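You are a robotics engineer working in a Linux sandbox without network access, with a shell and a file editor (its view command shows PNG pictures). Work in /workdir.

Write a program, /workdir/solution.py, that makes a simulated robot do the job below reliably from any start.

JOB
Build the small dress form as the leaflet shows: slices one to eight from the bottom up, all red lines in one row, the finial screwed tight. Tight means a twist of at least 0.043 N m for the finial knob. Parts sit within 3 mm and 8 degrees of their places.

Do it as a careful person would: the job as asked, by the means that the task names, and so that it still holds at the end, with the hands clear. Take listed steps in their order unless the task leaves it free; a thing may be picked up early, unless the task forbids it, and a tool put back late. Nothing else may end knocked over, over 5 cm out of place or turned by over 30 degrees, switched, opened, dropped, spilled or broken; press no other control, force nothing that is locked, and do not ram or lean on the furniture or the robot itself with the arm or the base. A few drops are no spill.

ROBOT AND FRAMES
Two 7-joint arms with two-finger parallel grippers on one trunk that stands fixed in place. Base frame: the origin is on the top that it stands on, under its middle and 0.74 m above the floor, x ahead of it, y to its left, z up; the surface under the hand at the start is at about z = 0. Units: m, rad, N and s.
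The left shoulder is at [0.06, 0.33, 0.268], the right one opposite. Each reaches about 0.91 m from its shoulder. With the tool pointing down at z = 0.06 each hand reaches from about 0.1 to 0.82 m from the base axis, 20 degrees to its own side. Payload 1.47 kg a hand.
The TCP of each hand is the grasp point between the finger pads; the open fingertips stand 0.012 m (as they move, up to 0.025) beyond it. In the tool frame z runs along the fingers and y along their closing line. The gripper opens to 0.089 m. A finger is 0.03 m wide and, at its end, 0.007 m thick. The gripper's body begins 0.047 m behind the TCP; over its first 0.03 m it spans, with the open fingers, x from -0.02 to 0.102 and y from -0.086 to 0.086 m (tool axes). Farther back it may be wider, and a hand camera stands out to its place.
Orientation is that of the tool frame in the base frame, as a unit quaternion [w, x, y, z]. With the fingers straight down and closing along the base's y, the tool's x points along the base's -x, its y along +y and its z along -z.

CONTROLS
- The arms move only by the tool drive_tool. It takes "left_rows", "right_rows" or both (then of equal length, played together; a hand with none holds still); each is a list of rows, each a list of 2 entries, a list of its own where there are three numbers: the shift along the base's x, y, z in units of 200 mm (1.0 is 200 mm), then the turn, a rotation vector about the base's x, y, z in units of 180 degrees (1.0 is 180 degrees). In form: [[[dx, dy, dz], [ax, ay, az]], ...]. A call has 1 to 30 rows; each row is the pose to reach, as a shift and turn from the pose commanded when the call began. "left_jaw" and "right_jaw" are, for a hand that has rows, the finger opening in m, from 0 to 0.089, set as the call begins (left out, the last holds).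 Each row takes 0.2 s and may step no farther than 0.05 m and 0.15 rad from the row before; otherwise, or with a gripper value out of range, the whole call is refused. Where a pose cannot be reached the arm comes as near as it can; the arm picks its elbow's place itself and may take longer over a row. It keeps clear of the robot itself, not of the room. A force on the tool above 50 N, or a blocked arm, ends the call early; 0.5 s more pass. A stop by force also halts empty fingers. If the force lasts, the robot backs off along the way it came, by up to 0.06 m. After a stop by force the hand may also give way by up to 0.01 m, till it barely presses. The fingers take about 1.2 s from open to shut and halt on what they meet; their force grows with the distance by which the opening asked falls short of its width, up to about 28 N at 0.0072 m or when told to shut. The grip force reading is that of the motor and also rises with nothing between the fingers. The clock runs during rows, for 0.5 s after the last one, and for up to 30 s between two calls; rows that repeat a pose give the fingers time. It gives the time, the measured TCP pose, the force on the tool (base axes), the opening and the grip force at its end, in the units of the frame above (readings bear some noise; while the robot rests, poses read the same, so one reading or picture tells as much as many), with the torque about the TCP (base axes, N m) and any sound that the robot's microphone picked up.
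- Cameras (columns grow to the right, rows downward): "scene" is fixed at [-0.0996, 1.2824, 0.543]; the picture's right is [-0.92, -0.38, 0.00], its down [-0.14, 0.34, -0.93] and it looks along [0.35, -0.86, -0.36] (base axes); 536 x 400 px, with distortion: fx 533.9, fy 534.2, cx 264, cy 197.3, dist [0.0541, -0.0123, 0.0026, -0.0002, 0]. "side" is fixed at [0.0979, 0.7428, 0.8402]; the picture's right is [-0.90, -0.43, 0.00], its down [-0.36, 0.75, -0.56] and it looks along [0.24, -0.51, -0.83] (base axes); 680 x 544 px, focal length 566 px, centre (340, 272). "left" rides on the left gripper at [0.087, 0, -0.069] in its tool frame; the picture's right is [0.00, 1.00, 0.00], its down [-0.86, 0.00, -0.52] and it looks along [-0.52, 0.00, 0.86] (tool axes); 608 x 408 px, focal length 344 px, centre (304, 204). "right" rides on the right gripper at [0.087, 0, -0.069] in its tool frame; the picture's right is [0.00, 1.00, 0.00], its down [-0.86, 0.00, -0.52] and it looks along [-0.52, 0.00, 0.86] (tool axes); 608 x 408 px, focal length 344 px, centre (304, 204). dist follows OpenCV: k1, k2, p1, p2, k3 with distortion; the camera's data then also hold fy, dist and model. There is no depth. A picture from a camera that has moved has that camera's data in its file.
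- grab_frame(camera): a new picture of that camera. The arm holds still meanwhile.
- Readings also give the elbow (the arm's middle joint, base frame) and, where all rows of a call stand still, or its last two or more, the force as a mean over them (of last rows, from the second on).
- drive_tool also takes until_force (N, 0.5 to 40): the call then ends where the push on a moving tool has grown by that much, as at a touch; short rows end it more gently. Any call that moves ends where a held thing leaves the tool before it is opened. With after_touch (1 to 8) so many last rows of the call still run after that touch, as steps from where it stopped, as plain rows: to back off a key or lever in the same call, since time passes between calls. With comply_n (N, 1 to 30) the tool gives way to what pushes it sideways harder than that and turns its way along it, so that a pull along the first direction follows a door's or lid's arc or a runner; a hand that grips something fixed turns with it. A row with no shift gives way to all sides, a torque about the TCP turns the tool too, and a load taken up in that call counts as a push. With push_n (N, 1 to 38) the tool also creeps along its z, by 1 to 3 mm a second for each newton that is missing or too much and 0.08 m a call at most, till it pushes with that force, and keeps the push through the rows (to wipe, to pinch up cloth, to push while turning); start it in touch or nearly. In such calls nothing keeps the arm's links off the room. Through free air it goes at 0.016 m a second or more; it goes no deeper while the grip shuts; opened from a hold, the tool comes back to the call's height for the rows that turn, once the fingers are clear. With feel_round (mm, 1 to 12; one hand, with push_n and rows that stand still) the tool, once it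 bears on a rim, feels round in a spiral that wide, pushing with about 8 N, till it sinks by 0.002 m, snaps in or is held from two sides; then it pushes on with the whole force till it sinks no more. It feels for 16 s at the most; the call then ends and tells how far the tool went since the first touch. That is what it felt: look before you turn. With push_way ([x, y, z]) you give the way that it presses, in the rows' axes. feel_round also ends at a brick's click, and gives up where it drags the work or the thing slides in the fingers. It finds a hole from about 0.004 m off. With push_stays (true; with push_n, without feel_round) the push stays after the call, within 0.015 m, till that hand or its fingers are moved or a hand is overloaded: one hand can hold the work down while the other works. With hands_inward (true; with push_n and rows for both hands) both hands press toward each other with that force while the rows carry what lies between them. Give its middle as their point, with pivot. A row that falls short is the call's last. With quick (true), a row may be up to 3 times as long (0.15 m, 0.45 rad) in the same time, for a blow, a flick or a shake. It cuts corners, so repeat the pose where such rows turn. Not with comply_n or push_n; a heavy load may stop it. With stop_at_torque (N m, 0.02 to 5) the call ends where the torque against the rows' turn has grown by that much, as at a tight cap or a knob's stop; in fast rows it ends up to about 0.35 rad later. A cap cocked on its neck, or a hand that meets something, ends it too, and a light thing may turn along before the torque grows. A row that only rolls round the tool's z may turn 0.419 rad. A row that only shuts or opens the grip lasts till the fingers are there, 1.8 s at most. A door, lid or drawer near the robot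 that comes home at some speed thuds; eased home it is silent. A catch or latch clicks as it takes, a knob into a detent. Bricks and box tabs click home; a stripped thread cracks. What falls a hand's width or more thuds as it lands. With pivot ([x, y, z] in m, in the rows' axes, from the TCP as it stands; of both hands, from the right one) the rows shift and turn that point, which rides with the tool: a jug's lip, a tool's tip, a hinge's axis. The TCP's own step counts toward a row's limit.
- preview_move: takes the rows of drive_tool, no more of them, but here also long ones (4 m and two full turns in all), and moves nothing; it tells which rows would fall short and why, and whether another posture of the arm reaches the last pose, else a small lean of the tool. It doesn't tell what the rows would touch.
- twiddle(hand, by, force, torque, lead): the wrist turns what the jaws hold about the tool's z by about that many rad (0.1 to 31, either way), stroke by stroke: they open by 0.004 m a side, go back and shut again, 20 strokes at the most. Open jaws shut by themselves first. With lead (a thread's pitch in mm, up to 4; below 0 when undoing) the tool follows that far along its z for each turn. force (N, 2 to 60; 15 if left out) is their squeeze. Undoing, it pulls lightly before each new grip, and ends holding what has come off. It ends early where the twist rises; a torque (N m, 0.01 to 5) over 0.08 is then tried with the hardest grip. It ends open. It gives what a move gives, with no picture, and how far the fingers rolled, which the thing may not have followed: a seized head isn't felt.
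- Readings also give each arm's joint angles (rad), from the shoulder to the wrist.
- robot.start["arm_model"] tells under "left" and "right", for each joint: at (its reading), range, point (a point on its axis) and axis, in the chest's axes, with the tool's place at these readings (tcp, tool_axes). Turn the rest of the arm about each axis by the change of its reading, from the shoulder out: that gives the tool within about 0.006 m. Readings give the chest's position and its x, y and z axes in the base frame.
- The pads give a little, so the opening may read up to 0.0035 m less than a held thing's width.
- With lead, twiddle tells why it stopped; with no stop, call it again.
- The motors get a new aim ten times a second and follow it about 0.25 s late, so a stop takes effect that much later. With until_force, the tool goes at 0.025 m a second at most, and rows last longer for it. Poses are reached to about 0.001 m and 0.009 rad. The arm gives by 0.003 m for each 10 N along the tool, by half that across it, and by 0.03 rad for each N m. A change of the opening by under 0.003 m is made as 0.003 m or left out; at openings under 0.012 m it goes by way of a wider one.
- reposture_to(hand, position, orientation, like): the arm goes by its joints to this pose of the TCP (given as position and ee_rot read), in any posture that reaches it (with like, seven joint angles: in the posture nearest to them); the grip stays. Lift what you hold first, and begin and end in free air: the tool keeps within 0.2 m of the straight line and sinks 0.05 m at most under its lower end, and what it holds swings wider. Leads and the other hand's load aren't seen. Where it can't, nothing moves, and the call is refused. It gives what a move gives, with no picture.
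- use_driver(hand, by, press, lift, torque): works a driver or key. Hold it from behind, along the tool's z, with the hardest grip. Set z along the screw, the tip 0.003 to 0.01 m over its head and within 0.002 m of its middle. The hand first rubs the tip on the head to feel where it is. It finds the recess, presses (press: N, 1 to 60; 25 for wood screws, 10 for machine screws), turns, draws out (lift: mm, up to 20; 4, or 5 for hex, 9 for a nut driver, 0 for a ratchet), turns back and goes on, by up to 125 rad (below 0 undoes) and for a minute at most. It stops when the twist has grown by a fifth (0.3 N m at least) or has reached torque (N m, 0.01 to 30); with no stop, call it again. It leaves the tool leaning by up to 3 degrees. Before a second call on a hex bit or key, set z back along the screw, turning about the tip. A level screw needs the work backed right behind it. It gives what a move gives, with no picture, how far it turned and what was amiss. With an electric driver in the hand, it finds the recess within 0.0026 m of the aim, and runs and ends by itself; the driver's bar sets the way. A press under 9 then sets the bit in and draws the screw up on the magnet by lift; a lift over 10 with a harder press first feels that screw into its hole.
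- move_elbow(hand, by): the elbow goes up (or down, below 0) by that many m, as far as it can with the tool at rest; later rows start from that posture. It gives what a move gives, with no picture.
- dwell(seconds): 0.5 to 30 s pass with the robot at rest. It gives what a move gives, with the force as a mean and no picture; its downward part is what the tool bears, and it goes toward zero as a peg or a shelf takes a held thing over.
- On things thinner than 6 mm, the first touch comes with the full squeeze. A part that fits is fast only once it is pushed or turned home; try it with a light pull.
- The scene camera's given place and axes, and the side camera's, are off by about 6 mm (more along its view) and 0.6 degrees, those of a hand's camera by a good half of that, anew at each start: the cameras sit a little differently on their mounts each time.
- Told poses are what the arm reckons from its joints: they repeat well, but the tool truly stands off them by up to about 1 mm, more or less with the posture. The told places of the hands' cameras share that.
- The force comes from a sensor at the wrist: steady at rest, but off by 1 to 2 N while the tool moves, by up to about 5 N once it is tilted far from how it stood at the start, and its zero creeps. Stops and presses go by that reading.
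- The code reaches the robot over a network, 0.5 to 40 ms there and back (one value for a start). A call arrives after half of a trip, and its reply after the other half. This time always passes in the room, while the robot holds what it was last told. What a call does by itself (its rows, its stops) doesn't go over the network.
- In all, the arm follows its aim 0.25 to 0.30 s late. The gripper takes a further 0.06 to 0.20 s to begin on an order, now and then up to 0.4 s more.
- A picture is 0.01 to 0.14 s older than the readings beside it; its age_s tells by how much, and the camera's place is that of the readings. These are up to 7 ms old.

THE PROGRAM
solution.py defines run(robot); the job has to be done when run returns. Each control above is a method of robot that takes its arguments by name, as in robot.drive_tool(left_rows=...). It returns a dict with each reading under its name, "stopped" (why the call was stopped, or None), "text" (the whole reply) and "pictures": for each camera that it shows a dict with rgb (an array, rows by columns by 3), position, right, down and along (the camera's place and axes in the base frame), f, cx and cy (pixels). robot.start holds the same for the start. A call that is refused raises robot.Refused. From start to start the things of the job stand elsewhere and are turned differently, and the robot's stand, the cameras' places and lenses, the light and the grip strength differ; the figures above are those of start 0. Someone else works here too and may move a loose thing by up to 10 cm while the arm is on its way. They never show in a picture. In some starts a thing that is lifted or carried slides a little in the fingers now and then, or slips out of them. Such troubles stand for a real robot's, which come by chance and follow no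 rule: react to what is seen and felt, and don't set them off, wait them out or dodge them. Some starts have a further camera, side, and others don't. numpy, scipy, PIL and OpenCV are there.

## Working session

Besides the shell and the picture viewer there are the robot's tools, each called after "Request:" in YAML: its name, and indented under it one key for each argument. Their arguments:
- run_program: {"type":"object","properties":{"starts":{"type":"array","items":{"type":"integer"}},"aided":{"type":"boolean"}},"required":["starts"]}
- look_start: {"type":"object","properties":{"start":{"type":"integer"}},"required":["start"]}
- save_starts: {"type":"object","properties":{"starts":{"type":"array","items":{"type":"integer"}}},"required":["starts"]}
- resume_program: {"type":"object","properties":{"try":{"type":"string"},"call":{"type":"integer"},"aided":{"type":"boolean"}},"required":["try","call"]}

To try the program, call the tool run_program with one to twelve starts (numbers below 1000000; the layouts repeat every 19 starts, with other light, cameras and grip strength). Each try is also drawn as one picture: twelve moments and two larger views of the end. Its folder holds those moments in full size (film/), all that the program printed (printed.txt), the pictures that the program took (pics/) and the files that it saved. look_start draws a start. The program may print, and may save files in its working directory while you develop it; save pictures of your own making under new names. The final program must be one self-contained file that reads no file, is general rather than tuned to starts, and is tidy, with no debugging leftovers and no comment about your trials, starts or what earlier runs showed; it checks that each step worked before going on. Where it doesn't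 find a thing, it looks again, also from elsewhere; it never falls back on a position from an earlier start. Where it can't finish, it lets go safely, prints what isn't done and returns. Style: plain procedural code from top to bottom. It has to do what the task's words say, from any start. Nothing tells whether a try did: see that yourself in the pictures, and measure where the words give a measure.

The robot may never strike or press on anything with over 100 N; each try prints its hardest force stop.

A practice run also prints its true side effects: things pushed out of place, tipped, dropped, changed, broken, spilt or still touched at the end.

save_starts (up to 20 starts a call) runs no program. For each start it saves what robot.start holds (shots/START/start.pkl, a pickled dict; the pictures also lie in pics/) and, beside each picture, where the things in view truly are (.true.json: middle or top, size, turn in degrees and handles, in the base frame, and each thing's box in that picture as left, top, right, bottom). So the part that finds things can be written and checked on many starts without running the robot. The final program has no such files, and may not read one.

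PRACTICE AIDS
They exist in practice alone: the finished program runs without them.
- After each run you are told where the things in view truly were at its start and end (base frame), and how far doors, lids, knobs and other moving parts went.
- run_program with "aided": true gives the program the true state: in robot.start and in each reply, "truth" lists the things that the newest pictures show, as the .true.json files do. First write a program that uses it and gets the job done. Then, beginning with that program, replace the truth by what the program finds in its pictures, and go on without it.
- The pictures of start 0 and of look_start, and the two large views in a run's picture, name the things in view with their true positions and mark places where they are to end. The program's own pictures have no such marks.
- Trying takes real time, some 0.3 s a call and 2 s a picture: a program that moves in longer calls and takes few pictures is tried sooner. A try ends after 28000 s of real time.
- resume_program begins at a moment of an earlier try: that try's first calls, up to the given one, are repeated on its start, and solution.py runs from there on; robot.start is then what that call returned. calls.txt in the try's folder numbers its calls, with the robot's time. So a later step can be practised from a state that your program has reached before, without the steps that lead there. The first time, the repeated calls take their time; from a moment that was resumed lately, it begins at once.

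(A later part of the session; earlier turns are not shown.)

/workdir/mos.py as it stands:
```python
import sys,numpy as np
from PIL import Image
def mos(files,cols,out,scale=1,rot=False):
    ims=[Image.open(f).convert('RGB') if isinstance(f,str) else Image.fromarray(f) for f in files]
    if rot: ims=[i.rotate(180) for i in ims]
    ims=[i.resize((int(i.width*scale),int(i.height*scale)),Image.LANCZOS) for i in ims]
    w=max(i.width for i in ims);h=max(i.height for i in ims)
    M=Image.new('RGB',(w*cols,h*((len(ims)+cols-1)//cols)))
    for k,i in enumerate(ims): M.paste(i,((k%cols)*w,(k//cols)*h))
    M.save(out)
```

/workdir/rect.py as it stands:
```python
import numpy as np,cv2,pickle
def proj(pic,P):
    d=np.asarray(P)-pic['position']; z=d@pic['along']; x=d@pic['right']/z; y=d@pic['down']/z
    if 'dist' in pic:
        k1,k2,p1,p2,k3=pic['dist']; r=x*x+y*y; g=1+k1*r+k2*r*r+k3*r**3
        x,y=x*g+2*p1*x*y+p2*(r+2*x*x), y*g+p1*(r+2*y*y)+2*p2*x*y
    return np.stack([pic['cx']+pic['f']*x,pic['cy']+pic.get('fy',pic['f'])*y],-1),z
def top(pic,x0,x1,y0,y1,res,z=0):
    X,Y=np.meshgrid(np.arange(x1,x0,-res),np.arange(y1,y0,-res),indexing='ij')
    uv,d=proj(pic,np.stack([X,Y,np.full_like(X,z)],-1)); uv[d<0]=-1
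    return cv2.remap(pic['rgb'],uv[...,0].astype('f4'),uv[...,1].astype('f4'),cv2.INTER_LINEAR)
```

```bash
cd /workdir && cat src/f_fit.py src/z_dbg.py
```

```text
# ---------------------------------------------------------------- fitting a part's outline to pictures

def told_camera(picture):
    T = shift(*picture["position"])
    T[:3, :3] = Rotation.from_matrix(np.column_stack([picture[k] for k in ("right", "down", "along")])).as_matrix()
    return T


def make_view(picture, tool, mount, jaw):
    return {"rgb": picture["rgb"].astype(np.float32), "f": picture["f"], "centre": (picture["cx"], picture["cy"]),
            "tool": tool, "mount": mount, "jaw": jaw, "covers": []}


def camera_of(view):
    return view["tool"] @ view["mount"]


def project(view, points, T=np.eye(4)):
    local = apply(inverse(camera_of(view)) @ T, points)
    return local[..., :2] / np.maximum(local[..., 2:], 0.005) * view["f"] + view["centre"]


def cast(view, pixel, z):
    """The point at height z that a pixel shows."""
    camera = camera_of(view)
    ray = camera[:3, :3] @ np.append((np.asarray(pixel) - view["centre"]) / view["f"], 1)
    return camera[:3, 3] + ray * (z - camera[2, 3]) / min(ray[2], -1e-6)


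def pixels(image, places):
    flat = np.asarray(places, np.float32).reshape(-1, 2)
    padded = np.resize(flat, (len(flat) // 1024 + 1, 1024, 2))
    values = cv2.remap(image, padded, None, cv2.INTER_LINEAR, borderMode=cv2.BORDER_REPLICATE)
    return values.reshape(-1, *image.shape[2:])[:len(flat)].reshape(*np.shape(places)[:-1], *image.shape[2:])


def hull_of(places):
    return cv2.convexHull(places.astype(np.float32), returnPoints=False)[:, 0]


def depth_inside(hull, places):
    """How deep pixels lie inside a convex polygon (negative outside)."""
    inward = unit((np.roll(hull, -1, 0) - hull)[:, ::-1] * [-1, 1])
    return (places @ inward.T - (hull * inward).sum(1)).min(1)


def finger_covers(view):
    """Polygons that the two fingers hide."""
    tip, half = fingertip(view["jaw"]), view["jaw"] / 2
    covers = []
    for side in (-1, 1):
        corners = [[x, side * (half + y), tip + z] for x in (-0.016, 0.016)
                   for y, z in ((0, 0), (0.007, 0), (0, -0.05), (0.016, -0.05))]
        places = project(view, corners, view["tool"])
        covers.append(places[hull_of(places)])
    return covers


def in_sight(view, places, margin=3.0):
    size = np.array(view["rgb"].shape[1::-1])
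    seen = np.all((places > margin) & (places < size - 1 - margin), axis=1)
    for cover in finger_covers(view) + view["covers"]:
        seen &= depth_inside(cover, places) < -margin
    return seen


def outline(view, model, T, spacing=3.0):
    """Points on the part's visible edges, with their pixels and their normals in the picture."""
    vertices = model["vertices"]
    places = project(view, vertices, T)
    eye = apply(inverse(T), camera_of(view)[:3, 3])
    ends, red, owners, hulls = [], [], [], []
    for number, piece in enumerate(model["pieces"]):
        hull = piece["index"][hull_of(places[piece["index"]])]
        sight = unit(eye - vertices[piece["edges"][:, 0]])
        facing = np.einsum("ek,efk->ef", sight, piece["normals"]).min(1) > 0.12
        ends += [np.column_stack([hull, np.roll(hull, -1)]), piece["edges"][facing]]
        red += [np.zeros(len(hull), bool), piece["red"][facing]]
        owners.append(np.full(len(hull) + facing.sum(), number))
        hulls.append(places[hull])
    ends, red, owners = np.vstack(ends), np.concatenate(red), np.concatenate(owners)
    along = places[ends[:, 1]] - places[ends[:, 0]]
    length = np.linalg.norm(along, axis=1)
    passed = np.cumsum(length)
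    marks = np.arange(min(spacing, passed[-1]) / 2, passed[-1], max(spacing, passed[-1] / 600))
    edge = np.searchsorted(passed, marks)
    part = (1 - (passed[edge] - marks) / length[edge])[:, None]
    points = vertices[ends[edge, 0]] * (1 - part) + vertices[ends[edge, 1]] * part
    places = project(view, points, T)
    seen = in_sight(view, places)
    share = seen.mean()
    for number, hull in enumerate(hulls[1:], 1):
        seen &= (owners[edge] >= number) | (depth_inside(hull, places) < -1.5)
    edge = edge[seen]
    return {"points": points[seen], "places": places[seen], "normals": unit(along[edge, ::-1] * [1, -1]),
            "red": red[edge], "owners": owners[edge], "share": share}


def edge_profiles(view, line, reach):
    """The strength of colour steps along each normal, every half pixel within reach."""
    offsets = np.arange(-reach - 2, reach + 2.1, 0.5)
    across = line["normals"][:, ::-1] * [1, -1]
    places = (line["places"][:, None, None] + offsets[:, None, None] * line["normals"][:, None, None]
              + np.array([-1.2, 0, 1.2])[:, None] * across[:, None, None])
    colours = pixels(view["rgb"], places).mean(2)
    taps = np.arange(-4, 5) * np.exp(-np.arange(-4, 5) ** 2 / 4.5)
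    steps = np.lib.stride_tricks.sliding_window_view(colours, 9, axis=1) @ (2 * taps / (taps @ np.arange(-4, 5)))
    strength = np.where(line["red"][:, None], np.maximum(steps @ RED, 0), np.linalg.norm(steps, axis=2))
    level = colours.mean((1, 2))[:, None]
    return offsets[4:-4], strength * np.sqrt(150 / (level + 30))


def find_edges(view, line, reach):
    """For each outline point, how far along its normal the likeliest edge lies, and a weight."""
    offsets, strength = edge_profiles(view, line, reach)
    before, here, after = strength[:, :-2], strength[:, 1:-1], strength[:, 2:]
    merit = np.where((here >= before) & (here > after), here ** 0.7 * np.exp(-(offsets[1:-1] / reach) ** 2), 0)
    rows, best = np.arange(len(merit)), merit.argmax(1)
    before, here, after = before[rows, best], here[rows, best], after[rows, best]
    offset = offsets[1:-1][best] + 0.25 * (before - after) / np.minimum(before - 2 * here + after, -1e-6)
    weight = (merit[rows, best] > 0) * here ** 2 / (here ** 2 + 8.0 ** 2)
    return np.clip(offset, -reach, reach), weight / (1 + (3 * offset / reach) ** 2) ** 2


def edge_maps(view):
    """For eight directions, how clearly each pixel shows an edge across that direction (0 to 1)."""
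    if "maps" not in view:
        smooth = cv2.GaussianBlur(view["rgb"], (0, 0), 1.1)
        across, down = (cv2.Sobel(smooth, cv2.CV_32F, dx, 1 - dx, scale=1 / 8) for dx in (1, 0))
        xx, xy, yy = (cv2.transform(a * b, np.ones((1, 3))) for a, b in ((across, across), (across, down), (down, down)))
        steps = np.array([np.sqrt(np.abs(c * c * xx + 2 * c * s * xy + s * s * yy)) for c, s in
                          np.float32([(np.cos(angle), np.sin(angle)) for angle in np.arange(8) * np.pi / 8])])
        view["maps"] = np.maximum(steps - np.roll(steps, 4, 0), 0) / (steps + 3)
    return view["maps"]


def outline_scores(view, line, moves):
    """How well the outline lies on edges when it is moved by each of these whole pixel steps."""
    maps = edge_maps(view)
    _, height, width = maps.shape
    direction = np.round(np.arctan2(*line["normals"].T[::-1]) * 8 / np.pi).astype(int) % 8
    columns, rows = np.round(line["places"]).astype(int).T
    columns, rows = np.clip(columns + moves[:, :1], 0, width - 1), np.clip(rows + moves[:, 1:], 0, height - 1)
    return maps.ravel()[(direction * height + rows) * width + columns].mean(1)


def find_shift(view, line, reach):
    """The pixel step within reach that best lays the whole outline on edges, and its score."""
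    steps = np.arange(-reach, reach + 1)
    moves = np.stack(np.meshgrid(steps, steps), 2).reshape(-1, 2)
    scores = outline_scores(view, line, moves)
    return moves[scores.argmax()], scores.max()


def twist(step):
    return shift(*step[:3]) @ turn(*step[3:])


def edge_terms(view, model, T, reach):
    """The outline's errors and weights, and its slopes for small motions of the part, the camera and the tool."""
    line = outline(view, model, T)
    if len(line["points"]) < 12:
        return np.zeros(0), np.zeros(0), np.zeros((0, 18))
    if reach > 9:
        move, score = find_shift(view, line, reach)
        error = line["normals"] @ move
        weight = np.full(len(error), 8 * (score > 0.25) / len(error))
    else:
        error, weight = find_edges(view, line, reach)
    seen_from = inverse(camera_of(view)) @ T
    points = apply(seen_from, line["points"])
    depth, normals = points[:, 2:], line["normals"]
    gradient = view["f"] / depth * np.hstack([normals, -(normals * points[:, :2]).sum(1, keepdims=True) / depth])
    slopes = []
    for frame, sign in ((inverse(seen_from), 1), (np.eye(4), -1), (view["mount"], -1)):
        way = sign * gradient @ frame[:3, :3].T
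        slopes += [way, np.cross(apply(frame, points), way)]
    return error, weight, np.hstack(slopes)


def refine(views, name, T, slack, reaches=(6, 5, 4, 3, 2, 2), mount_slack=(1e-7,) * 6):
    """Fits a part's pose, and if it is given slack the camera's mount, to pictures of one hand.

    A slack tells how far each of x, y, z and the three turns may be off. Returns the pose and the mount.
    """
    count = 12 + 6 * len(views)
    spread = np.concatenate([slack, mount_slack, np.tile([0.0004] * 3 + [0.0008] * 3, len(views))])
    state = np.zeros(count)
    for reach in reaches:
        normal, pull = np.diag(spread ** -2.0), -state / spread ** 2
        for k, view in enumerate(views):
            index = np.r_[:12, 12 + 6 * k:18 + 6 * k]
            if reach > 9:
                edge_maps(view)
            moved = {**view, "mount": view["mount"] @ twist(state[6:12]), "tool": view["tool"] @ twist(state[index[12:]])}
            error, weight, slopes = edge_terms(moved, MODELS[name], T @ twist(state[:6]), reach)
            normal[np.ix_(index, index)] += slopes.T @ (slopes * weight[:, None])
            pull[index] += slopes.T @ (weight * error)
        state += np.linalg.solve(normal, pull)
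    return T @ twist(state[:6]), views[0]["mount"] @ twist(state[6:12])


def mark_score(view, name, poses):
    """For each pose, how well the picture shows the part's digit or red line there (-1 to 1)."""
    model = MODELS[name]
    points = model["mark"] @ poses[:, :3, :3].transpose(0, 2, 1) + poses[:, None, :3, 3]
    shade = pixels(view["rgb"], project(view, points)) @ model["colour"]
    shade -= shade.mean(1, keepdims=True)
    return shade @ model["ink"] / np.sqrt((shade ** 2).sum(1) + 9 * shade.shape[1])


def edge_score(view, name, T):
    """How well the picture shows the part's outline at this pose (0 to 1)."""
    line = outline(view, MODELS[name], T)
    return find_shift(view, line, 1)[1] if line["share"] > 0.35 and len(line["points"]) > 12 else 0.0


def search(view, name, T, reach, yaws=(0.0,)):
    """The level pose, within reach (m) of T and turned by one of the yaws, whose outline fits best."""
    best, best_score = T, -1.0
    middle = apply(T, MODELS[name]["rise"] / 2 * UP)
    reach = int(reach * view["f"] / np.linalg.norm(middle - camera_of(view)[:3, 3])) + 1
    for yaw in yaws:
        line = outline(view, MODELS[name], T @ turn(0, 0, yaw))
        if len(line["points"]) > 12:
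            move, score = find_shift(view, line, reach)
            if score > best_score:
                place = cast(view, project(view, middle) + move, middle[2])
                best, best_score = shift(*(place - middle)) @ T @ turn(0, 0, yaw), score
    return best

import pickle, time
LOG=[]
STD=('time','left_','right_','chest','left joints','right joints')
LONG=dict(zip(ORDER,['dress form foot','turned stem','oval plate','thigh slice','hip slice','high hip slice','waist slice','midriff slice','bust slice','chest slice','shoulder slice','neck block','finial knob']))
np.set_printoptions(suppress=True,linewidth=200)
def call(job, control, **arguments):
    try:
        reply = getattr(job["robot"], control)(**arguments)
    except job["robot"].Refused as e:
        print('   ! refused',control,str(e)[:300]); raise
    job["now"].update(reply)
    job['n']=job.get('n',0)+1
    ex=[l for l in reply['text'].split('\n') if not l.startswith(STD) and l!='taken']
    if (ex or reply['stopped']) and not (control=='preview_move' and 'short' not in reply['text']): print('   !',job['n'],'t%.0f'%job['now']['time'],control,'|'.join(ex)[:360].replace('; the commanded pose now lies on the row\'s line, as far along as the tool got',''))
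    if control=='grab_frame':
        c=arguments['camera']; p=reply['pictures'][c]
        if c in HANDS: job.setdefault('lag',[]).append(dif(tool_pose(job,c),told_camera(p)@inverse(job['told mount'][c])))
        LOG.append({'n':job['n'],'tag':job.get('tag',''),'cam':c,'pic':p,'mount':job['mount'].get(c),'told':job['told mount'].get(c),'read':{k:v for k,v in job['now'].items() if k not in('pictures','arm_model','text')}})
    return reply
def status(job,h,tag=''):
    r=job['now']; T=tool_pose(job,h)
    print(tag,h,'#%d t%.1f'%(job.get('n',0),r['time']),(T[:3,3]*1000).round(1),'yaw %.1f'%np.degrees(yaw_of(T)),'F',r[h+'_wrist_force'],'M',r[h+'_moment'],'w',r[h+'_grip_width'],r[h+'_gripper_force'])
def savelog():
    for l in LOG:
        if not isinstance(l['pic']['rgb'],bytes): l['pic']={**l['pic'],'rgb':cv2.imencode('.png',l['pic']['rgb'])[1].tobytes()}
    pickle.dump(LOG,open('log.pkl','wb'))
def dif(A,B):
    E=inverse(A)@B; return np.r_[E[:3,3]*1000,np.degrees(rotvec(E))].round(1)
def true_pose(t,name):
    b=MODELS[name]['body']; return upright(t['centre'][0],t['centre'][1],t['foot_top_z'][0],np.radians(t['yaw']))@shift(0,-(b[:,1].max()+b[:,1].min())/2,0)
def truth_now(job,name):
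    for t in job['now'].get('truth',[]):
        if t['name']==LONG[name]: return true_pose(t,name)
def note(*fits):
    LOG[-1].setdefault('fits',[]).extend(fits)
def aided_job(robot):
    T={t['name']:t for t in robot.start['truth']}; fc=T['dress form foot']['centre']
    job={'robot':robot,'arm':{h:build_arm(robot.start,h) for h in HANDS},'now':dict(robot.start),'form':true_pose(T['dress form foot'],'foot'),'top':'foot',
         'parts':{n:true_pose(T[LONG[n]],n) for n in ORDER[1:] if LONG[n] in T},'trays':[upright(*t['centre'][:2],0,np.radians(t['yaw'])) for n,t in T.items() if 'tray' in n],
         'room':{'leaflet':T['dress form leaflet']['centre'][0]-0.105,'right wall':fc[1]-0.70,'left end':fc[1]+0.45}}
    job['told mount']={h:inverse(tool_pose(job,h))@told_camera(robot.start['pictures'][h]) for h in HANDS}; job['mount']=dict(job['told mount'])
    return job
```

```bash
cd /workdir && cat ex6.py dev.py feas2.py
```

```text
def calibrate(job, hand):
    x,y,_=job['form'][:3,3]
    strokes=[[pointing_down(x,y,0.01,yaw,lean)@shift(0,0,-d)] for yaw,lean,d in [(0.9,0,0.08),(1.7,0,0.2),(2.5,0,0.07),(np.pi,0.4,0.1),(-2.5,0,0.2),(-1.7,0,0.08),(-0.9,0,0.16),(0,0,0.1),(np.pi,0,0.12)]]
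    Q,gaps=postures(job,hand,strokes,True); views=[]
    job['tag']='foot'
    for i in np.argsort(Q[:,6]*(1 if joints(job,hand)[6]<0 else -1)):
        if gaps[i]>0.012 and travel(job,hand,strokes[i][0],Q[i]): views.append(look(job,hand))
    T,M=refine(views,'foot',job['form'],[.01,.01,.0005,.002,.002,.1],(25,10,9,9,7,6,5,4,3,2,2),[.005]*3+[.01]*3)
    print('calib',hand,len(views),dif(job['form'],T),dif(job['mount'][hand],M))
    job['mount'][hand]=M; job['form']=upright(T[0,3],T[1,3],0,yaw_of(T))

def span(name):
    if name=='slice 8': return 0.008,0
    if name in SLICES or name=='plate': return 0.0318,0
    return 2*MODELS[name]['radius'],0

def grip_on(name,yaw):
    w,c=span(name)
    if name=='slice 8': return pointing_down(0,0,0.019+fingertip(w),yaw)
    if name in SLICES or name=='plate': return pointing_down(-0.00065,0,MODELS[name]['rise']+0.001+fingertip(w),yaw+np.pi/2)
    return pointing_down(0,0,(0.005 if name=='finial' else 0.003)+fingertip(w),yaw)

def locate(views,name,T,reach):
    p=MODELS[name]['period']; v=views[-1]
    T=search(v,name,T,reach,np.radians([-16,-8,0,8,16]) if p else [0])
    T=search(v,name,T,0.003,np.radians([-6,-3,0,3,6]) if p else [0])
    return refine(views,name,T,[.003,.003,.003,.002,.002,.1 if p else 1e-5])[0]

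def score(v,name,T):
    return 'edge %.2f mark %.2f'%(edge_score(v,name,T),mark_score(v,name,T[None])[0] if 'mark' in MODELS[name] else 0)

def seat(job,name): return job['form']@shift(0,0,SEATS[name])

def pick(job,name):
    T=job['parts'][name]; w,c=span(name); best=None
    hand='left' if T[1,3]>job['form'][1,3] else 'right'
    park(job,other_hand(hand))
    yaws=[0,np.pi] if MODELS[name]['period']>2 else np.arange(12)*np.pi/6
    grips=[grip_on(name,y) for y in yaws]
    Q,g=postures(job,hand,[[T@G@shift(0,0,-d) for d in(0.06,0)] for G in grips],True)
    Q2,g2=postures(job,hand,[[seat(job,name)@G@shift(-x,0,-d) for x,d in((0.035,0.05),(0,0))] for G in grips],'form')
    merit=np.minimum(np.minimum(g,g2),0.02)-0.001*np.abs(Q2[:,6]); i=merit.argmax(); G=grips[i]
    print('==',name,hand,'gaps',g[i].round(3),g2[i].round(3))
    if merit[i]<-0.003: return None
    job['tag']=name
    set_jaw(job,hand,min(OPEN,w+0.016))
    if not travel(job,hand,T@G@shift(0,0,-0.06),Q[i]): print('no travel'); return None
    def moved():
        tr=truth_now(job,name)
        if tr is not None and np.linalg.norm((tr-T)[:3,3])<0.004: return False
        glide(job,hand,shift(0,0,0.15)@tool_pose(job,hand),0.04); look(job,hand); tr=truth_now(job,name)
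        if tr is None: park(job,hand); call(job,'grab_frame',camera='scene'); tr=truth_now(job,name)
        print('MOVED',dif(T,tr)); job['parts'][name]=tr; return True
    v=look(job,hand); tr=truth_now(job,name)
    if moved(): return pick(job,name)
    T=locate([v],name,T,0.01); note((name,T)); print(' look1',dif(tr,T),score(v,name,T))
    glide(job,hand,upright(*T[:3,3],yaw_of(T))@G@shift(0,0,-0.025),0.012)
    v2=look(job,hand); tr=truth_now(job,name)
    if moved(): return pick(job,name)
    T=locate([v,v2],name,T,0.003); note((name,T)); print(' look2',dif(tr,T),score(v2,name,T))
    T=upright(T[0,3],T[1,3],0.006*(T[2,3]>0.003),yaw_of(T))
    glide(job,hand,T@G,0.005,until_force=8); status(job,hand,' down'); print('   err',dif(T@G,tool_pose(job,hand)))
    set_jaw(job,hand,0); status(job,hand,' shut')
    held=inverse(tool_pose(job,hand))@T
    if jaw_of(job,hand)<w-0.004:
        set_jaw(job,hand,w+0.016); look(job,hand); moved(); return pick(job,name)
    glide(job,hand,shift(0,0,0.06)@tool_pose(job,hand),0.015)
    return hand,held

def lower(job,hand,goal,force=6,beyond=0.002,step=0.001):
    here=tool_pose(job,hand); move=(goal-here)[:3,3]; spin=rotvec(goal@inverse(here)); n=int(min(30,np.ceil((beyond-move[2])/step)))
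    rows=[([*(move[:2]*min(1,k/3)),(move[2]-beyond)*k/n],spin*min(1,k/3)) for k in range(1,n+1)]
    drive(job,hand,rows,until_force=force)
    return (tool_pose(job,hand)-goal)[2,3]

def aim(job,hand,name,held):
    v=look(job,hand); p=MODELS[name]['period']; T0=v['tool']@held
    T,_=refine([v],name,T0,[.004,.004,.002,.02,.02,.1 if p else 1e-5],(12,6,5,4,3,2,2)); tr=truth_now(job,name)
    print(' held',dif(T0,T),score(v,name,T),'truth',dif(tr,T) if tr is not None else None)
    pl=project(v,MODELS[name]['vertices'],T); v['covers']=[pl[hull_of(pl)]]
    top=job['top']; B=locate([v],top,seat(job,top),0.006); tr=truth_now(job,top)
    print(' top ',dif(seat(job,top),B),score(v,top,B),'truth',dif(tr,B) if tr is not None else None); note((name,T),(top,B))
    yaw=yaw_of(B) if MODELS[top]['period']>2 else yaw_of(job['form'])
    return inverse(v['tool'])@T,upright(B[0,3],B[1,3],SEATS[name],yaw)

def place(job,hand,name,held):
    S=seat(job,name)@inverse(held)
    if not travel(job,hand,shift(0,0,0.05)@S@shift(-0.035,0,0)): print('no travel to form'); status(job,hand); look(job,hand); print(truth_now(job,name)); return 'lost'
    if jaw_of(job,hand)<span(name)[0]-0.004: return 'lost'
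    held,S=aim(job,hand,name,held)
    if not MODELS[name]['period']: S=upright(*S[:3,3],yaw_of(tool_pose(job,hand)@held))
    goal=S@inverse(held)
    glide(job,hand,shift(0,0,0.024)@goal,0.015); glide(job,hand,shift(0,0,0.013)@goal,0.006)
    d=lower(job,hand,goal,7,0.003); status(job,hand,' lowered %.1f'%(d*1000)); print('   err',dif(goal,tool_pose(job,hand)))
    if d>0.0025 and MODELS[name]['period']:
        drive(job,hand,[(np.zeros(3),np.zeros(3))]*3,push_n=8,feel_round=3); d=(tool_pose(job,hand)-goal)[2,3]; status(job,hand,' felt %.1f'%(d*1000))
    if name=='neck block':
        sgn=-np.sign(joints(job,hand)[6])*-job['arm'][hand]['axis'][0,2]
        for k in range(1,10):
            if d<0.002: break
            glide(job,hand,shift(0,0,0.0105)@goal,0.006)
            goal=S@turn(0,0,sgn*k*np.radians(10))@inverse(held)
            glide(job,hand,shift(0,0,0.0105)@goal,0.006)
            d=lower(job,hand,goal,5); status(job,hand,' neck %d %.1f'%(k,d*1000))
    if name=='finial':
        look(job,hand); print(job['now']['truth'])
        for k in range(3):
            r=call(job,'twiddle',hand=hand,by=20,force=15,torque=0.06,lead=1.0); status(job,hand,' twiddle'); look(job,hand); print([ (t['name'],t['centre'],t['yaw']) for t in job['now']['truth'] if t['name'] in LONG.values()])
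    call(job,'dwell',seconds=0.5); status(job,hand,' rest')
    set_jaw(job,hand,min(OPEN,span(name)[0]+0.014))
    glide(job,hand,shift(0,0,0.06)@tool_pose(job,hand),0.015)
    v=look(job,hand); B=locate([v],name,seat(job,name),0.005); tr=truth_now(job,name); note((name,B))
    print(' placed',dif(seat(job,name),B),score(v,name,B),'truth',dif(seat(job,name),tr))
    job['top']=name
    return d<0.003

def run(robot):
    job=aided_job(robot)
    try:
        park(job,'left'); park(job,'right')
        for h in HANDS: calibrate(job,h); park(job,h)
        for name in ORDER[1:]:
            for k in range(3):
                r=pick(job,name); ok=r and place(job,r[0],name,r[1])
                if ok!='lost': break
                set_jaw(job,r[0],0.05); park(job,r[0]); call(job,'grab_frame',camera='scene'); print('LOST',[t for t in job['now']['truth'] if t['name']==LONG[name]]); job['parts'][name]=truth_now(job,name)
            if not ok: break
        park(job,'left'); park(job,'right')
    finally: savelog()
import pickle,glob,os,sys,time,json
from mos import mos
from rect import proj
for _f in sorted(glob.glob('/workdir/src/[a-y]_*.py')): exec(compile(open(_f).read(),_f,'exec'))
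def load(run):
    L=pickle.load(open(glob.glob(f'/workdir/runs/{run}*/log.pkl')[0],'rb'))
    for l in L:
        if isinstance(l['pic']['rgb'],bytes): l['pic']['rgb']=cv2.imdecode(np.frombuffer(l['pic']['rgb'],np.uint8),1)
    return L
def start_of(s): return pickle.load(open(f'/workdir/shots/{s%19}/start.pkl','rb'))
TRUTH=pickle.load(open('/workdir/truth0.pkl','rb'))
def crop(l,c,half,size=300):
    uv,z=proj(l['pic'],np.array(c,float)); r=half*l['pic']['f']/z
    M=np.array([[2*r/size,0,uv[0]-r],[0,2*r/size,uv[1]-r]])
    return cv2.warpAffine(l['pic']['rgb'],M,(size,size),flags=cv2.INTER_CUBIC|cv2.WARP_INVERSE_MAP)[::-1,::-1]

MOUNT = shift(0.0868, 0, -0.0694) @ turn(0, -0.5425, 0) @ turn(0, 0, np.pi / 2)
NAME=dict(zip(ORDER,['dress form foot','turned stem','oval plate','thigh slice','hip slice','high hip slice','waist slice','midriff slice','bust slice','chest slice','shoulder slice','neck block','finial knob']))
SHORT={v:k for k,v in NAME.items()}
def true_pose(t,name):
    b=MODELS[name]['body']; return upright(t['centre'][0],t['centre'][1],t['foot_top_z'][0],np.radians(t['yaw']))@shift(0,-(b[:,1].max()+b[:,1].min())/2,0)
def views_of(L,pred=lambda l:True):
    out=[]
    for l in L:
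        if l['cam'] in HANDS and pred(l):
            v=make_view(l['pic'],told_camera(l['pic'])@inverse(l.get('told',MOUNT)),l.get('mount',MOUNT),l['read'][l['cam']+'_grip_width']); v['tag']=l['tag']; v['l']=l; v['hand']=l['cam']; out.append(v)
    return out
def draw(v,lines,size=400,half=None):
    if isinstance(lines,dict): lines=[lines]
    pl=np.vstack([l['places'] for l in lines])
    if len(pl)==0: return cv2.resize(v['rgb'].astype(np.uint8),(size,size))[::-1,::-1]
    c=(pl.min(0)+pl.max(0))/2; r=half or (np.ptp(pl,axis=0).max()*0.6+4); k=size/(2*r)
    im=cv2.warpAffine(v['rgb'],np.array([[1/k,0,c[0]-r],[0,1/k,c[1]-r]]),(size,size),flags=cv2.INTER_CUBIC|cv2.WARP_INVERSE_MAP).clip(0,255).astype(np.uint8)
    for j,line in enumerate(lines):
      for i,p in enumerate(line['places']):
        q=((p-c+r)*k*16).astype(int); cv2.circle(im,tuple(q),16,(0,255,255) if line['red'][i] else [(0,255,0),(255,0,255),(0,0,255)][j%3],-1,cv2.LINE_AA,4)
    return im[::-1,::-1]
def dif(A,B):
    E=inverse(A)@B; return np.r_[E[:3,3]*1000,np.degrees(rotvec(E))].round(1)
from dev import *
np.set_printoptions(suppress=True,linewidth=170,precision=2)
S=start_of(0); arm={h:build_arm(S,h) for h in HANDS}
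print(arm['left']['range'],arm['left']['at'])
def ik(arm,goal,Q):
    Q=Q.copy()
    for _ in range(40):
        frames=link_frames(arm,Q); now=frames[:,7]@arm['tool']
        error=np.hstack([(goal-now)[:,:3,3],0.2*rotvec(goal@inverse(now))])
        axes=(frames[:,:7,:3,:3]@arm['axis'][...,None])[...,0]
        points=(frames[:,:7,:3,:3]@arm['point'][...,None])[...,0]+frames[:,:7,:3,3]
        J=np.concatenate([np.cross(axes,now[:,None,:3,3]-points),0.2*axes],2)
        step=(J@np.linalg.solve(J.transpose(0,2,1)@J+1e-4*np.eye(6),error[...,None]))[...,0]
        Q+=step/np.maximum(1,np.abs(step).max(1)/0.4)[:,None]
        Q[:,::2]=wrap(Q[:,::2]); Q=np.clip(Q,arm['range'][:,0]+0.1,arm['range'][:,1]-0.1)
    return Q,np.linalg.norm(error,axis=1)<0.001
rng=np.random.default_rng(0)
def test(fx,fy,yaw,lf):
    job={'arm':arm,'now':dict(S),'form':upright(fx,fy,0,yaw),'top':'neck block','room':{'leaflet':lf,'right wall':fy-0.7,'left end':fy+0.45}}
    best=(-1,)
    ring=np.vstack([[[fx+0.093*np.cos(a),fy+0.093*np.sin(a),0.25+0.082,0.023] for a in np.arange(24)*np.pi/12],[[fx+0.064*np.cos(a),fy+0.064*np.sin(a),0.25+0.06,0.025] for a in np.arange(16)*np.pi/8]])
    for h in HANDS:
        o=other_hand(h)
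        Qo,ok=solve_joints(arm[o],np.array([pointing_down(fx,fy,0.25,np.pi)]),0)
        job['now'][o+'_joint angles']=Qo[0]
        G=[];K=[]
        for a in (0,np.pi):
            for e in (0,12,24):
                for sg in (1,-1):
                    G.append(pointing_down(fx,fy,0.2,yaw+a,sg*np.radians(90-e))@shift(0,0,-0.018)); K.append((a,e,sg))
        n=10; G=np.repeat(np.array(G),n,0); Q0=rng.normal(size=(len(G),7))*[0.7,0.4,0.7,0.5,1.5,0.8,1.5]+[0,0,0,1.6,0,1,0]
        Q0[:,0]+=np.arctan2(fy-arm[h]['point'][0,1],fx)*arm[h]['axis'][0,2]
        Q,ok=ik(arm[h],G,Q0)
        if not ok.any(): continue
        idx=np.flatnonzero(ok); g=clearance(job,h,Q[ok],ring,True); i=g.argmax()
        if g[i]>best[0]: best=(g[i],h,K[idx[i]//n],Q[idx[i]])
    return best
for fx,fy,d in [(0.21,0.01,0.2),(0.23,0.16,0.24),(0.28,-0.095,0.23),(0.28,0.215,0.14),(0.39,0.01,0.13),(0.38,0.21,0.14),(0.34,0.1,0.18)]:
    print(fx,fy,' '.join('%d:%s%d'%(y,b[1][0]+str(b[2][1]*b[2][2])+'/' if len(b)>1 else '',b[0]*1000) for y in range(0,180,15) for b in [test(fx,fy,np.radians(y),fx+d)]))
```

```bash
cd /workdir && cat ex7.py | head -50; echo ------; cat ex8.py | head -50; cat lay.txt | head -80; ls runs; ls shots/0 shots/0/pics; cat show.py mos.py
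```

```text
def lower(job,hand,goal,force=6,beyond=0.002,step=0.001):
    here=tool_pose(job,hand); move=(goal-here)[:3,3]; spin=rotvec(goal@inverse(here)); n=int(min(30,np.ceil((beyond-move[2])/step)))
    rows=[([*(move[:2]*min(1,k/3)),(move[2]-beyond)*k/n],spin*min(1,k/3)) for k in range(1,n+1)]
    drive(job,hand,rows,until_force=force)
    return (tool_pose(job,hand)-goal)[2,3]
def run(robot):
    print(list(robot.start))
    job={'robot':robot,'now':dict(robot.start),'mount':{h:MOUNT for h in HANDS}}; h='right'
    status(job,h,'start')
    G=pointing_down(0.365,-0.036,0.0828,np.radians(-110.4))
    still=[(np.zeros(3),np.zeros(3))]
    for mode in ('comply','plain','feel'):
      for dx,dy,a in [(1.5,0,0),(0,-2,0),(-2,1.5,2)]:
        goal=shift(dx/1000,dy/1000,0)@G@turn(0,0,np.radians(a))
        glide(job,h,shift(0,0,0.018)@goal,0.006); glide(job,h,shift(0,0,0.012)@goal,0.006)
        d=lower(job,h,goal,4); status(job,h,'%s %s lowered %.1f'%(mode,(dx,dy,a),d*1000))
        if mode=='comply': drive(job,h,still*12,push_n=8,comply_n=1.5)
        if mode=='plain': drive(job,h,still*12,push_n=8)
        if mode=='feel': drive(job,h,still*3,push_n=8,feel_round=3)
        status(job,h,'   pushed %.1f'%((tool_pose(job,h)-goal)[2,3]*1000))
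        glide(job,h,shift(0,0,0.014)@tool_pose(job,h),0.004)
      look(job,h); print([(t['name'],t['centre'],t['yaw']) for t in job['now']['truth'] if t['name'] in ('dress form foot','turned stem','oval plate','thigh slice')])
------

def calibrate(job, hand):
    x,y,_=job['form'][:3,3]
    strokes=[[pointing_down(x,y,0.01,yaw,lean)@shift(0,0,-d)] for yaw,lean,d in [(0.9,0,0.08),(1.7,0,0.2),(2.5,0,0.07),(np.pi,0.4,0.1),(-2.5,0,0.2),(-1.7,0,0.08),(-0.9,0,0.16),(0,0,0.1),(np.pi,0,0.12)]]
    Q,gaps=postures(job,hand,strokes,True); views=[]
    job['tag']='foot'
    for i in np.argsort(Q[:,6]*(1 if joints(job,hand)[6]<0 else -1)):
        if gaps[i]>0.012 and travel(job,hand,strokes[i][0],Q[i]): views.append(look(job,hand))
    T,M=refine(views,'foot',job['form'],[.01,.01,.0005,.002,.002,.1],(25,10,9,9,7,6,5,4,3,2,2),[.005]*3+[.01]*3)
    print('calib',hand,len(views),dif(job['form'],T),dif(job['mount'][hand],M))
    job['mount'][hand]=M; job['form']=upright(T[0,3],T[1,3],0,yaw_of(T))

def span(name):
    y=MODELS[name]['body'][:,1]; return np.ptp(y),(y.max()+y.min())/2

def grip_on(name,yaw,tip=0.003):
    w,c=span(name); return pointing_down(0,c,tip+fingertip(w),yaw)

def locate(views,name,T,reach):
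    p=MODELS[name]['period']; v=views[-1]
    T=search(v,name,T,reach,np.radians([-16,-8,0,8,16]) if p else [0])
    T=search(v,name,T,0.003,np.radians([-6,-3,0,3,6]) if p else [0])
    return refine(views,name,T,[.003,.003,.003,.002,.002,.1 if p else 1e-5])[0]

def score(v,name,T):
    return 'edge %.2f mark %.2f'%(edge_score(v,name,T),mark_score(v,name,T[None])[0] if 'mark' in MODELS[name] else 0)

def seat(job,name): return job['form']@shift(0,0,SEATS[name])


def trial(job,hand,name,label,x,y,tip,w,yaw,ask):
    T=job['parts'][name]; job['tag']=name+label
    grips=[pointing_down(x,y,tip+fingertip(w),yaw+a) for a in (0,np.pi)]
    Q,g=postures(job,hand,[[T@G@shift(0,0,-d) for d in(0.05,0)] for G in grips],True); i=(np.minimum(g,0.01)-0.001*np.abs(Q[:,6]-joints(job,hand)[6])).argmax(); G=grips[i]
    set_jaw(job,hand,min(OPEN,w+0.014))
    for k in range(2):
        travel(job,hand,T@G@shift(0,0,-0.05),Q[i])
        v=look(job,hand); tr=truth_now(job,name)
        if np.linalg.norm((tr-T)[:3,3])<0.006: break
        print('MOVED'); job['parts'][name]=tr; return trial(job,hand,name,label,x,y,tip,w,yaw,ask)
    T=locate([v],name,tr,0.005); T=upright(T[0,3],T[1,3],0.006*(T[2,3]>0.003),yaw_of(T)); job['parts'][name]=T
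    glide(job,hand,shift(0,0,0.012)@T@G,0.015); glide(job,hand,T@G,0.004,until_force=6); t0=tool_pose(job,hand); print('==',name,label,'err',dif(T@G,t0))
    set_jaw(job,hand,ask); status(job,hand,' shut'); held=inverse(t0)@T
    glide(job,hand,shift(0,0,0.02)@t0,0.01); status(job,hand,' up')
    for k in range(2):
        v=look(job,hand); T0=v['tool']@held
        H,_=refine([v],name,T0,[.004,.004,.004,.08,.08,.1],(14,8,7,6,5,4,3,2,2)); note((name,H)); tr=truth_now(job,name)
        print('  held',dif(T0,H),score(v,name,H),'truth',dif(T0,tr),[t['tilt'] for t in job['now']['truth'] if t['name']==LONG[name]],jaw_of(job,hand),job['now'][hand+'_gripper_force'])
        if k==0: call(job,'dwell',seconds=6)
    glide(job,hand,t0,0.004,until_force=5); set_jaw(job,hand,min(OPEN,w+0.014)); glide(job,hand,shift(0,0,0.05)@t0)
== 0 ['scene', 'right', 'left', 'side'] [0.4933, 0.4239, 0.2854] [0.459, -0.0589, 0.2485] [-0.0001, -0.0001, 0.2679]
   dress form foot      [0.338, 0.162, 0.015] [0.11, 0.11, 0.03] 110.0 0 [0.0, 0.03] 
   turned stem          [0.237, 0.002, 0.024] [0.028, 0.028, 0.036] -93.0 0 [0.006, 0.042] 
   oval plate           [0.222, 0.323, 0.016] [0.08, 0.052, 0.02] -90.0 0 [0.006, 0.026] 
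   thigh slice          [0.325, -0.001, 0.019] [0.084, 0.056, 0.026] -89.0 0 [0.006, 0.032] 
   hip slice            [0.395, 0.447, 0.019] [0.084, 0.056, 0.026] -97.0 0 [0.006, 0.032] 
   high hip slice       [0.405, -0.129, 0.019] [0.077, 0.052, 0.026] -84.0 0 [0.006, 0.032] 
   waist slice          [0.32, 0.321, 0.019] [0.063, 0.042, 0.026] 41.0 0 [0.006, 0.032] 
   midriff slice        [0.301, -0.222, 0.013] [0.066, 0.047, 0.026] 136.0 0 [0.0, 0.026] 
   bust slice           [0.216, 0.448, 0.019] [0.075, 0.055, 0.026] -99.0 0 [0.006, 0.032] 
   chest slice          [0.404, -0.005, 0.019] [0.086, 0.055, 0.026] -91.0 0 [0.006, 0.032] 
   shoulder slice       [0.079, 0.458, 0.013] [0.089, 0.047, 0.026] -35.0 0 [0.0, 0.026] 
   neck block           [0.327, 0.462, 0.018] [0.026, 0.026, 0.024] -56.0 0 [0.006, 0.03] 
   finial knob          [0.216, -0.173, 0.017] [0.022, 0.022, 0.021] -119.0 0 [0.006, 0.027] 
   dress form leaflet   [0.581, 0.117, 0.133] [0.42, 0.193, 0.265] -89.0 0 [0.0, 0.265] 
   stem tray            [0.32, -0.063, 0.005] [0.256, 0.264, 0.01] -93.0 0 [0.0, 0.01] 
   slice tray           [0.307, 0.385, 0.005] [0.256, 0.264, 0.01] -90.0 0 [0.0, 0.01] 
== 1 ['scene', 'right', 'left', 'side'] [0.3865, -0.0609, 0.3182] [0.4312, -0.4738, 0.2464] [-0.0001, -0.0003, 0.268]
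   dress form foot      [0.283, -0.095, 0.015] [0.11, 0.11, 0.03] -95.0 0 [0.0, 0.03] 
   turned stem          [0.262, -0.252, 0.024] [0.028, 0.028, 0.036] -98.0 0 [0.006, 0.042] 
   oval plate           [0.272, 0.073, 0.016] [0.08, 0.052, 0.02] -90.0 0 [0.006, 0.026] 
   thigh slice          [0.349, -0.263, 0.019] [0.084, 0.056, 0.026] -94.0 0 [0.006, 0.032] 
   hip slice            [0.445, 0.197, 0.019] [0.084, 0.056, 0.026] -97.0 0 [0.006, 0.032] 
   high hip slice       [0.419, -0.379, 0.019] [0.077, 0.052, 0.026] 68.0 0 [0.006, 0.032] 
   waist slice          [0.356, 0.073, 0.019] [0.063, 0.042, 0.026] -93.0 0 [0.006, 0.032] 
   midriff slice        [0.328, -0.386, 0.019] [0.066, 0.047, 0.026] -92.0 0 [0.006, 0.032] 
   bust slice           [0.136, 0.175, 0.013] [0.075, 0.055, 0.026] 75.0 0 [0.0, 0.026] 
   chest slice          [0.428, -0.274, 0.019] [0.086, 0.055, 0.026] -96.0 0 [0.006, 0.032] 
   shoulder slice       [0.335, 0.17, 0.019] [0.089, 0.047, 0.026] 158.0 0 [0.006, 0.032] 
   neck block           [0.414, 0.09, 0.018] [0.026, 0.026, 0.024] 126.0 0 [0.006, 0.03] 
   finial knob          [0.276, -0.351, 0.017] [0.022, 0.022, 0.021] 174.0 0 [0.006, 0.027] 
   stem tray            [0.339, -0.325, 0.005] [0.256, 0.264, 0.01] -98.0 0 [0.0, 0.01] 
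   dress form leaflet   [0.616, -0.065, 0.133] [0.42, 0.193, 0.265] -89.0 0 [0.0, 0.265] 
   slice tray           [0.357, 0.135, 0.005] [0.256, 0.264, 0.01] -90.0 0 [0.0, 0.01] 
== 2 ['scene', 'right', 'left', 'side'] [0.4488, 0.4091, 0.2383] [0.4616, -0.0302, 0.2775] [0.0, 0.0001, 0.268]
   dress form foot      [0.378, 0.207, 0.015] [0.11, 0.11, 0.03] 119.0 0 [0.0, 0.03] 
   turned stem          [0.162, 0.05, 0.018] [0.028, 0.028, 0.036] 171.0 0 [0.0, 0.036] 
   oval plate           [0.272, 0.373, 0.016] [0.08, 0.052, 0.02] -90.0 0 [0.006, 0.026] 
   thigh slice          [0.359, 0.047, 0.019] [0.084, 0.056, 0.026] -86.0 0 [0.006, 0.032] 
   hip slice            [0.445, 0.497, 0.019] [0.084, 0.056, 0.026] -97.0 0 [0.006, 0.032] 
   high hip slice       [0.384, -0.078, 0.019] [0.077, 0.052, 0.026] 144.0 0 [0.006, 0.032] 
   waist slice          [0.356, 0.373, 0.019] [0.063, 0.042, 0.026] -93.0 0 [0.006, 0.032] 
   midriff slice        [0.275, -0.002, 0.019] [0.066, 0.047, 0.026] 127.0 0 [0.006, 0.032] 
   bust slice           [0.153, 0.46, 0.013] [0.075, 0.055, 0.026] 119.0 0 [0.0, 0.026] 
   chest slice          [0.438, 0.047, 0.019] [0.086, 0.055, 0.026] -88.0 0 [0.006, 0.032] 
   shoulder slice       [0.346, 0.508, 0.019] [0.089, 0.047, 0.026] 95.0 0 [0.006, 0.032] 
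   neck block           [0.458, 0.398, 0.018] [0.026, 0.026, 0.024] -50.0 0 [0.006, 0.03] 
   finial knob          [0.311, -0.129, 0.017] [0.022, 0.022, 0.021] 114.0 0 [0.006, 0.027] 
   slice tray           [0.357, 0.435, 0.005] [0.256, 0.264, 0.01] -90.0 0 [0.0, 0.01] 
   dress form leaflet   [0.622, 0.242, 0.133] [0.42, 0.193, 0.265] -90.0 0 [0.0, 0.265] 
   stem tray            [0.357, -0.015, 0.005] [0.256, 0.264, 0.01] -90.0 0 [0.0, 0.01] 
== 3 ['scene', 'right', 'left', 'side'] [0.357, 0.2951, 0.3462] [0.4547, -0.0872, 0.2511] [-0.0001, 0.0001, 0.268]
   dress form foot      [0.245, 0.164, 0.015] [0.11, 0.11, 0.03] 15.0 0 [0.0, 0.03] 
   turned stem          [0.095, 0.008, 0.018] [0.028, 0.028, 0.036] -89.0 0 [0.0, 0.036] 
   oval plate           [0.222, 0.323, 0.016] [0.08, 0.052, 0.02] -90.0 0 [0.006, 0.026] 
   thigh slice          [0.25, -0.014, 0.019] [0.084, 0.056, 0.026] 83.0 0 [0.006, 0.032] 
   hip slice            [0.395, 0.447, 0.019] [0.084, 0.056, 0.026] -97.0 0 [0.006, 0.032] 
   high hip slice       [0.397, -0.145, 0.019] [0.077, 0.052, 0.026] -87.0 0 [0.006, 0.032] 
   waist slice          [0.306, 0.323, 0.019] [0.063, 0.042, 0.026] -93.0 0 [0.006, 0.032] 
   midriff slice        [0.32, -0.111, 0.019] [0.066, 0.047, 0.026] 83.0 0 [0.006, 0.032] 
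   bust slice           [0.101, 0.454, 0.013] [0.075, 0.055, 0.026] 160.0 0 [0.0, 0.026] 
   chest slice          [0.404, -0.021, 0.019] [0.086, 0.055, 0.026] -94.0 0 [0.006, 0.032] 
   shoulder slice       [0.306, 0.447, 0.019] [0.089, 0.047, 0.026] -82.0 0 [0.006, 0.032] 
   neck block           [0.417, 0.311, 0.018] [0.026, 0.026, 0.024] -157.0 0 [0.006, 0.03] 
   finial knob          [0.257, -0.106, 0.017] [0.022, 0.022, 0.021] 176.0 0 [0.006, 0.027] 
   stem tray            [0.316, -0.074, 0.005] [0.256, 0.264, 0.01] -96.0 0 [0.0, 0.01] 
   dress form leaflet   [0.578, 0.165, 0.133] [0.42, 0.193, 0.265] -90.0 0 [0.0, 0.265] 
   slice tray           [0.307, 0.385, 0.005] [0.256, 0.264, 0.01] -90.0 0 [0.0, 0.01] 
== 4 ['scene', 'right', 'left', 'side'] [0.2423, 0.6866, 0.2815] [0.5041, -0.001, 0.3077] [0.0, -0.0001, 0.2679]
   dress form foot      [0.278, 0.213, 0.015] [0.11, 0.11, 0.03] -135.0 0 [0.0, 0.03] 
   turned stem          [0.157, 0.067, 0.018] [0.028, 0.028, 0.036] 121.0 0 [0.0, 0.036] 
   oval plate           [0.272, 0.373, 0.016] [0.08, 0.052, 0.02] -90.0 0 [0.006, 0.026] 
   thigh slice          [0.359, 0.047, 0.019] [0.084, 0.056, 0.026] -86.0 0 [0.006, 0.032] 
   hip slice            [0.445, 0.497, 0.019] [0.084, 0.056, 0.026] -97.0 0 [0.006, 0.032] 
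   high hip slice       [0.444, -0.077, 0.019] [0.077, 0.052, 0.026] -81.0 0 [0.006, 0.032] 
   waist slice          [0.361, 0.345, 0.019] [0.063, 0.042, 0.026] -105.0 0 [0.006, 0.032] 
   midriff slice        [0.32, -0.057, 0.019] [0.066, 0.047, 0.026] 121.0 0 [0.006, 0.032] 
   bust slice           [0.161, 0.482, 0.013] [0.075, 0.055, 0.026] -59.0 0 [0.0, 0.026] 
   chest slice          [0.438, 0.047, 0.019] [0.086, 0.055, 0.026] -88.0 0 [0.006, 0.032] 
   shoulder slice       [0.356, 0.497, 0.019] [0.089, 0.047, 0.026] -82.0 0 [0.006, 0.032] 
002_start1
003_start1
004_start6
005_start4
006_start12
006_start4
007_start8
008_start8
009_start12
009_start8
010_start12
011_start12
011_start8
shots/0:
pics
start.pkl

shots/0/pics:
000_left.json
000_left.png
000_left.true.json
000_right.json
000_right.png
000_right.true.json
000_scene.json
000_scene.png
000_scene.true.json
000_side.json
000_side.png
000_side.true.json
from dev import *
run=sys.argv[1]; L=load(run); V=views_of(L)
sel=[int(a) for a in sys.argv[2:]]
if len(sel)==2 and sel[0]<sel[1]: V=[v for v in V if sel[0]<=v['l']['n']<=sel[1]]
elif sel: V=[v for v in V if v['l']['n'] in sel]
ims=[]
for v in V:
    im=cv2.resize(v['rgb'].astype(np.uint8),None,fx=1,fy=1)
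    for j,(n,T) in enumerate(v['l'].get('fits',[])):
        line=outline(v,MODELS[n],T,5)
        for p in line['places']: cv2.circle(im,tuple((p*16).astype(int)),12,[(0,255,0),(255,0,255),(0,0,255)][j%3],-1,cv2.LINE_AA,4)
    im=im[::-1,::-1].copy(); cv2.putText(im,f"{v['l']['n']} {v['hand']} {v['tag']}",(5,18),0,0.6,(0,0,255),2); ims.append(im)
mos(ims,3,'v/a.png')
import sys,numpy as np
from PIL import Image
def mos(files,cols,out,scale=1,rot=False):
    ims=[Image.open(f).convert('RGB') if isinstance(f,str) else Image.fromarray(f) for f in files]
    if rot: ims=[i.rotate(180) for i in ims]
    ims=[i.resize((int(i.width*scale),int(i.height*scale)),Image.LANCZOS) for i in ims]
    w=max(i.width for i in ims);h=max(i.height for i in ims)
    M=Image.new('RGB',(w*cols,h*((len(ims)+cols-1)//cols)))
    for k,i in enumerate(ims): M.paste(i,((k%cols)*w,(k//cols)*h))
    M.save(out)
```

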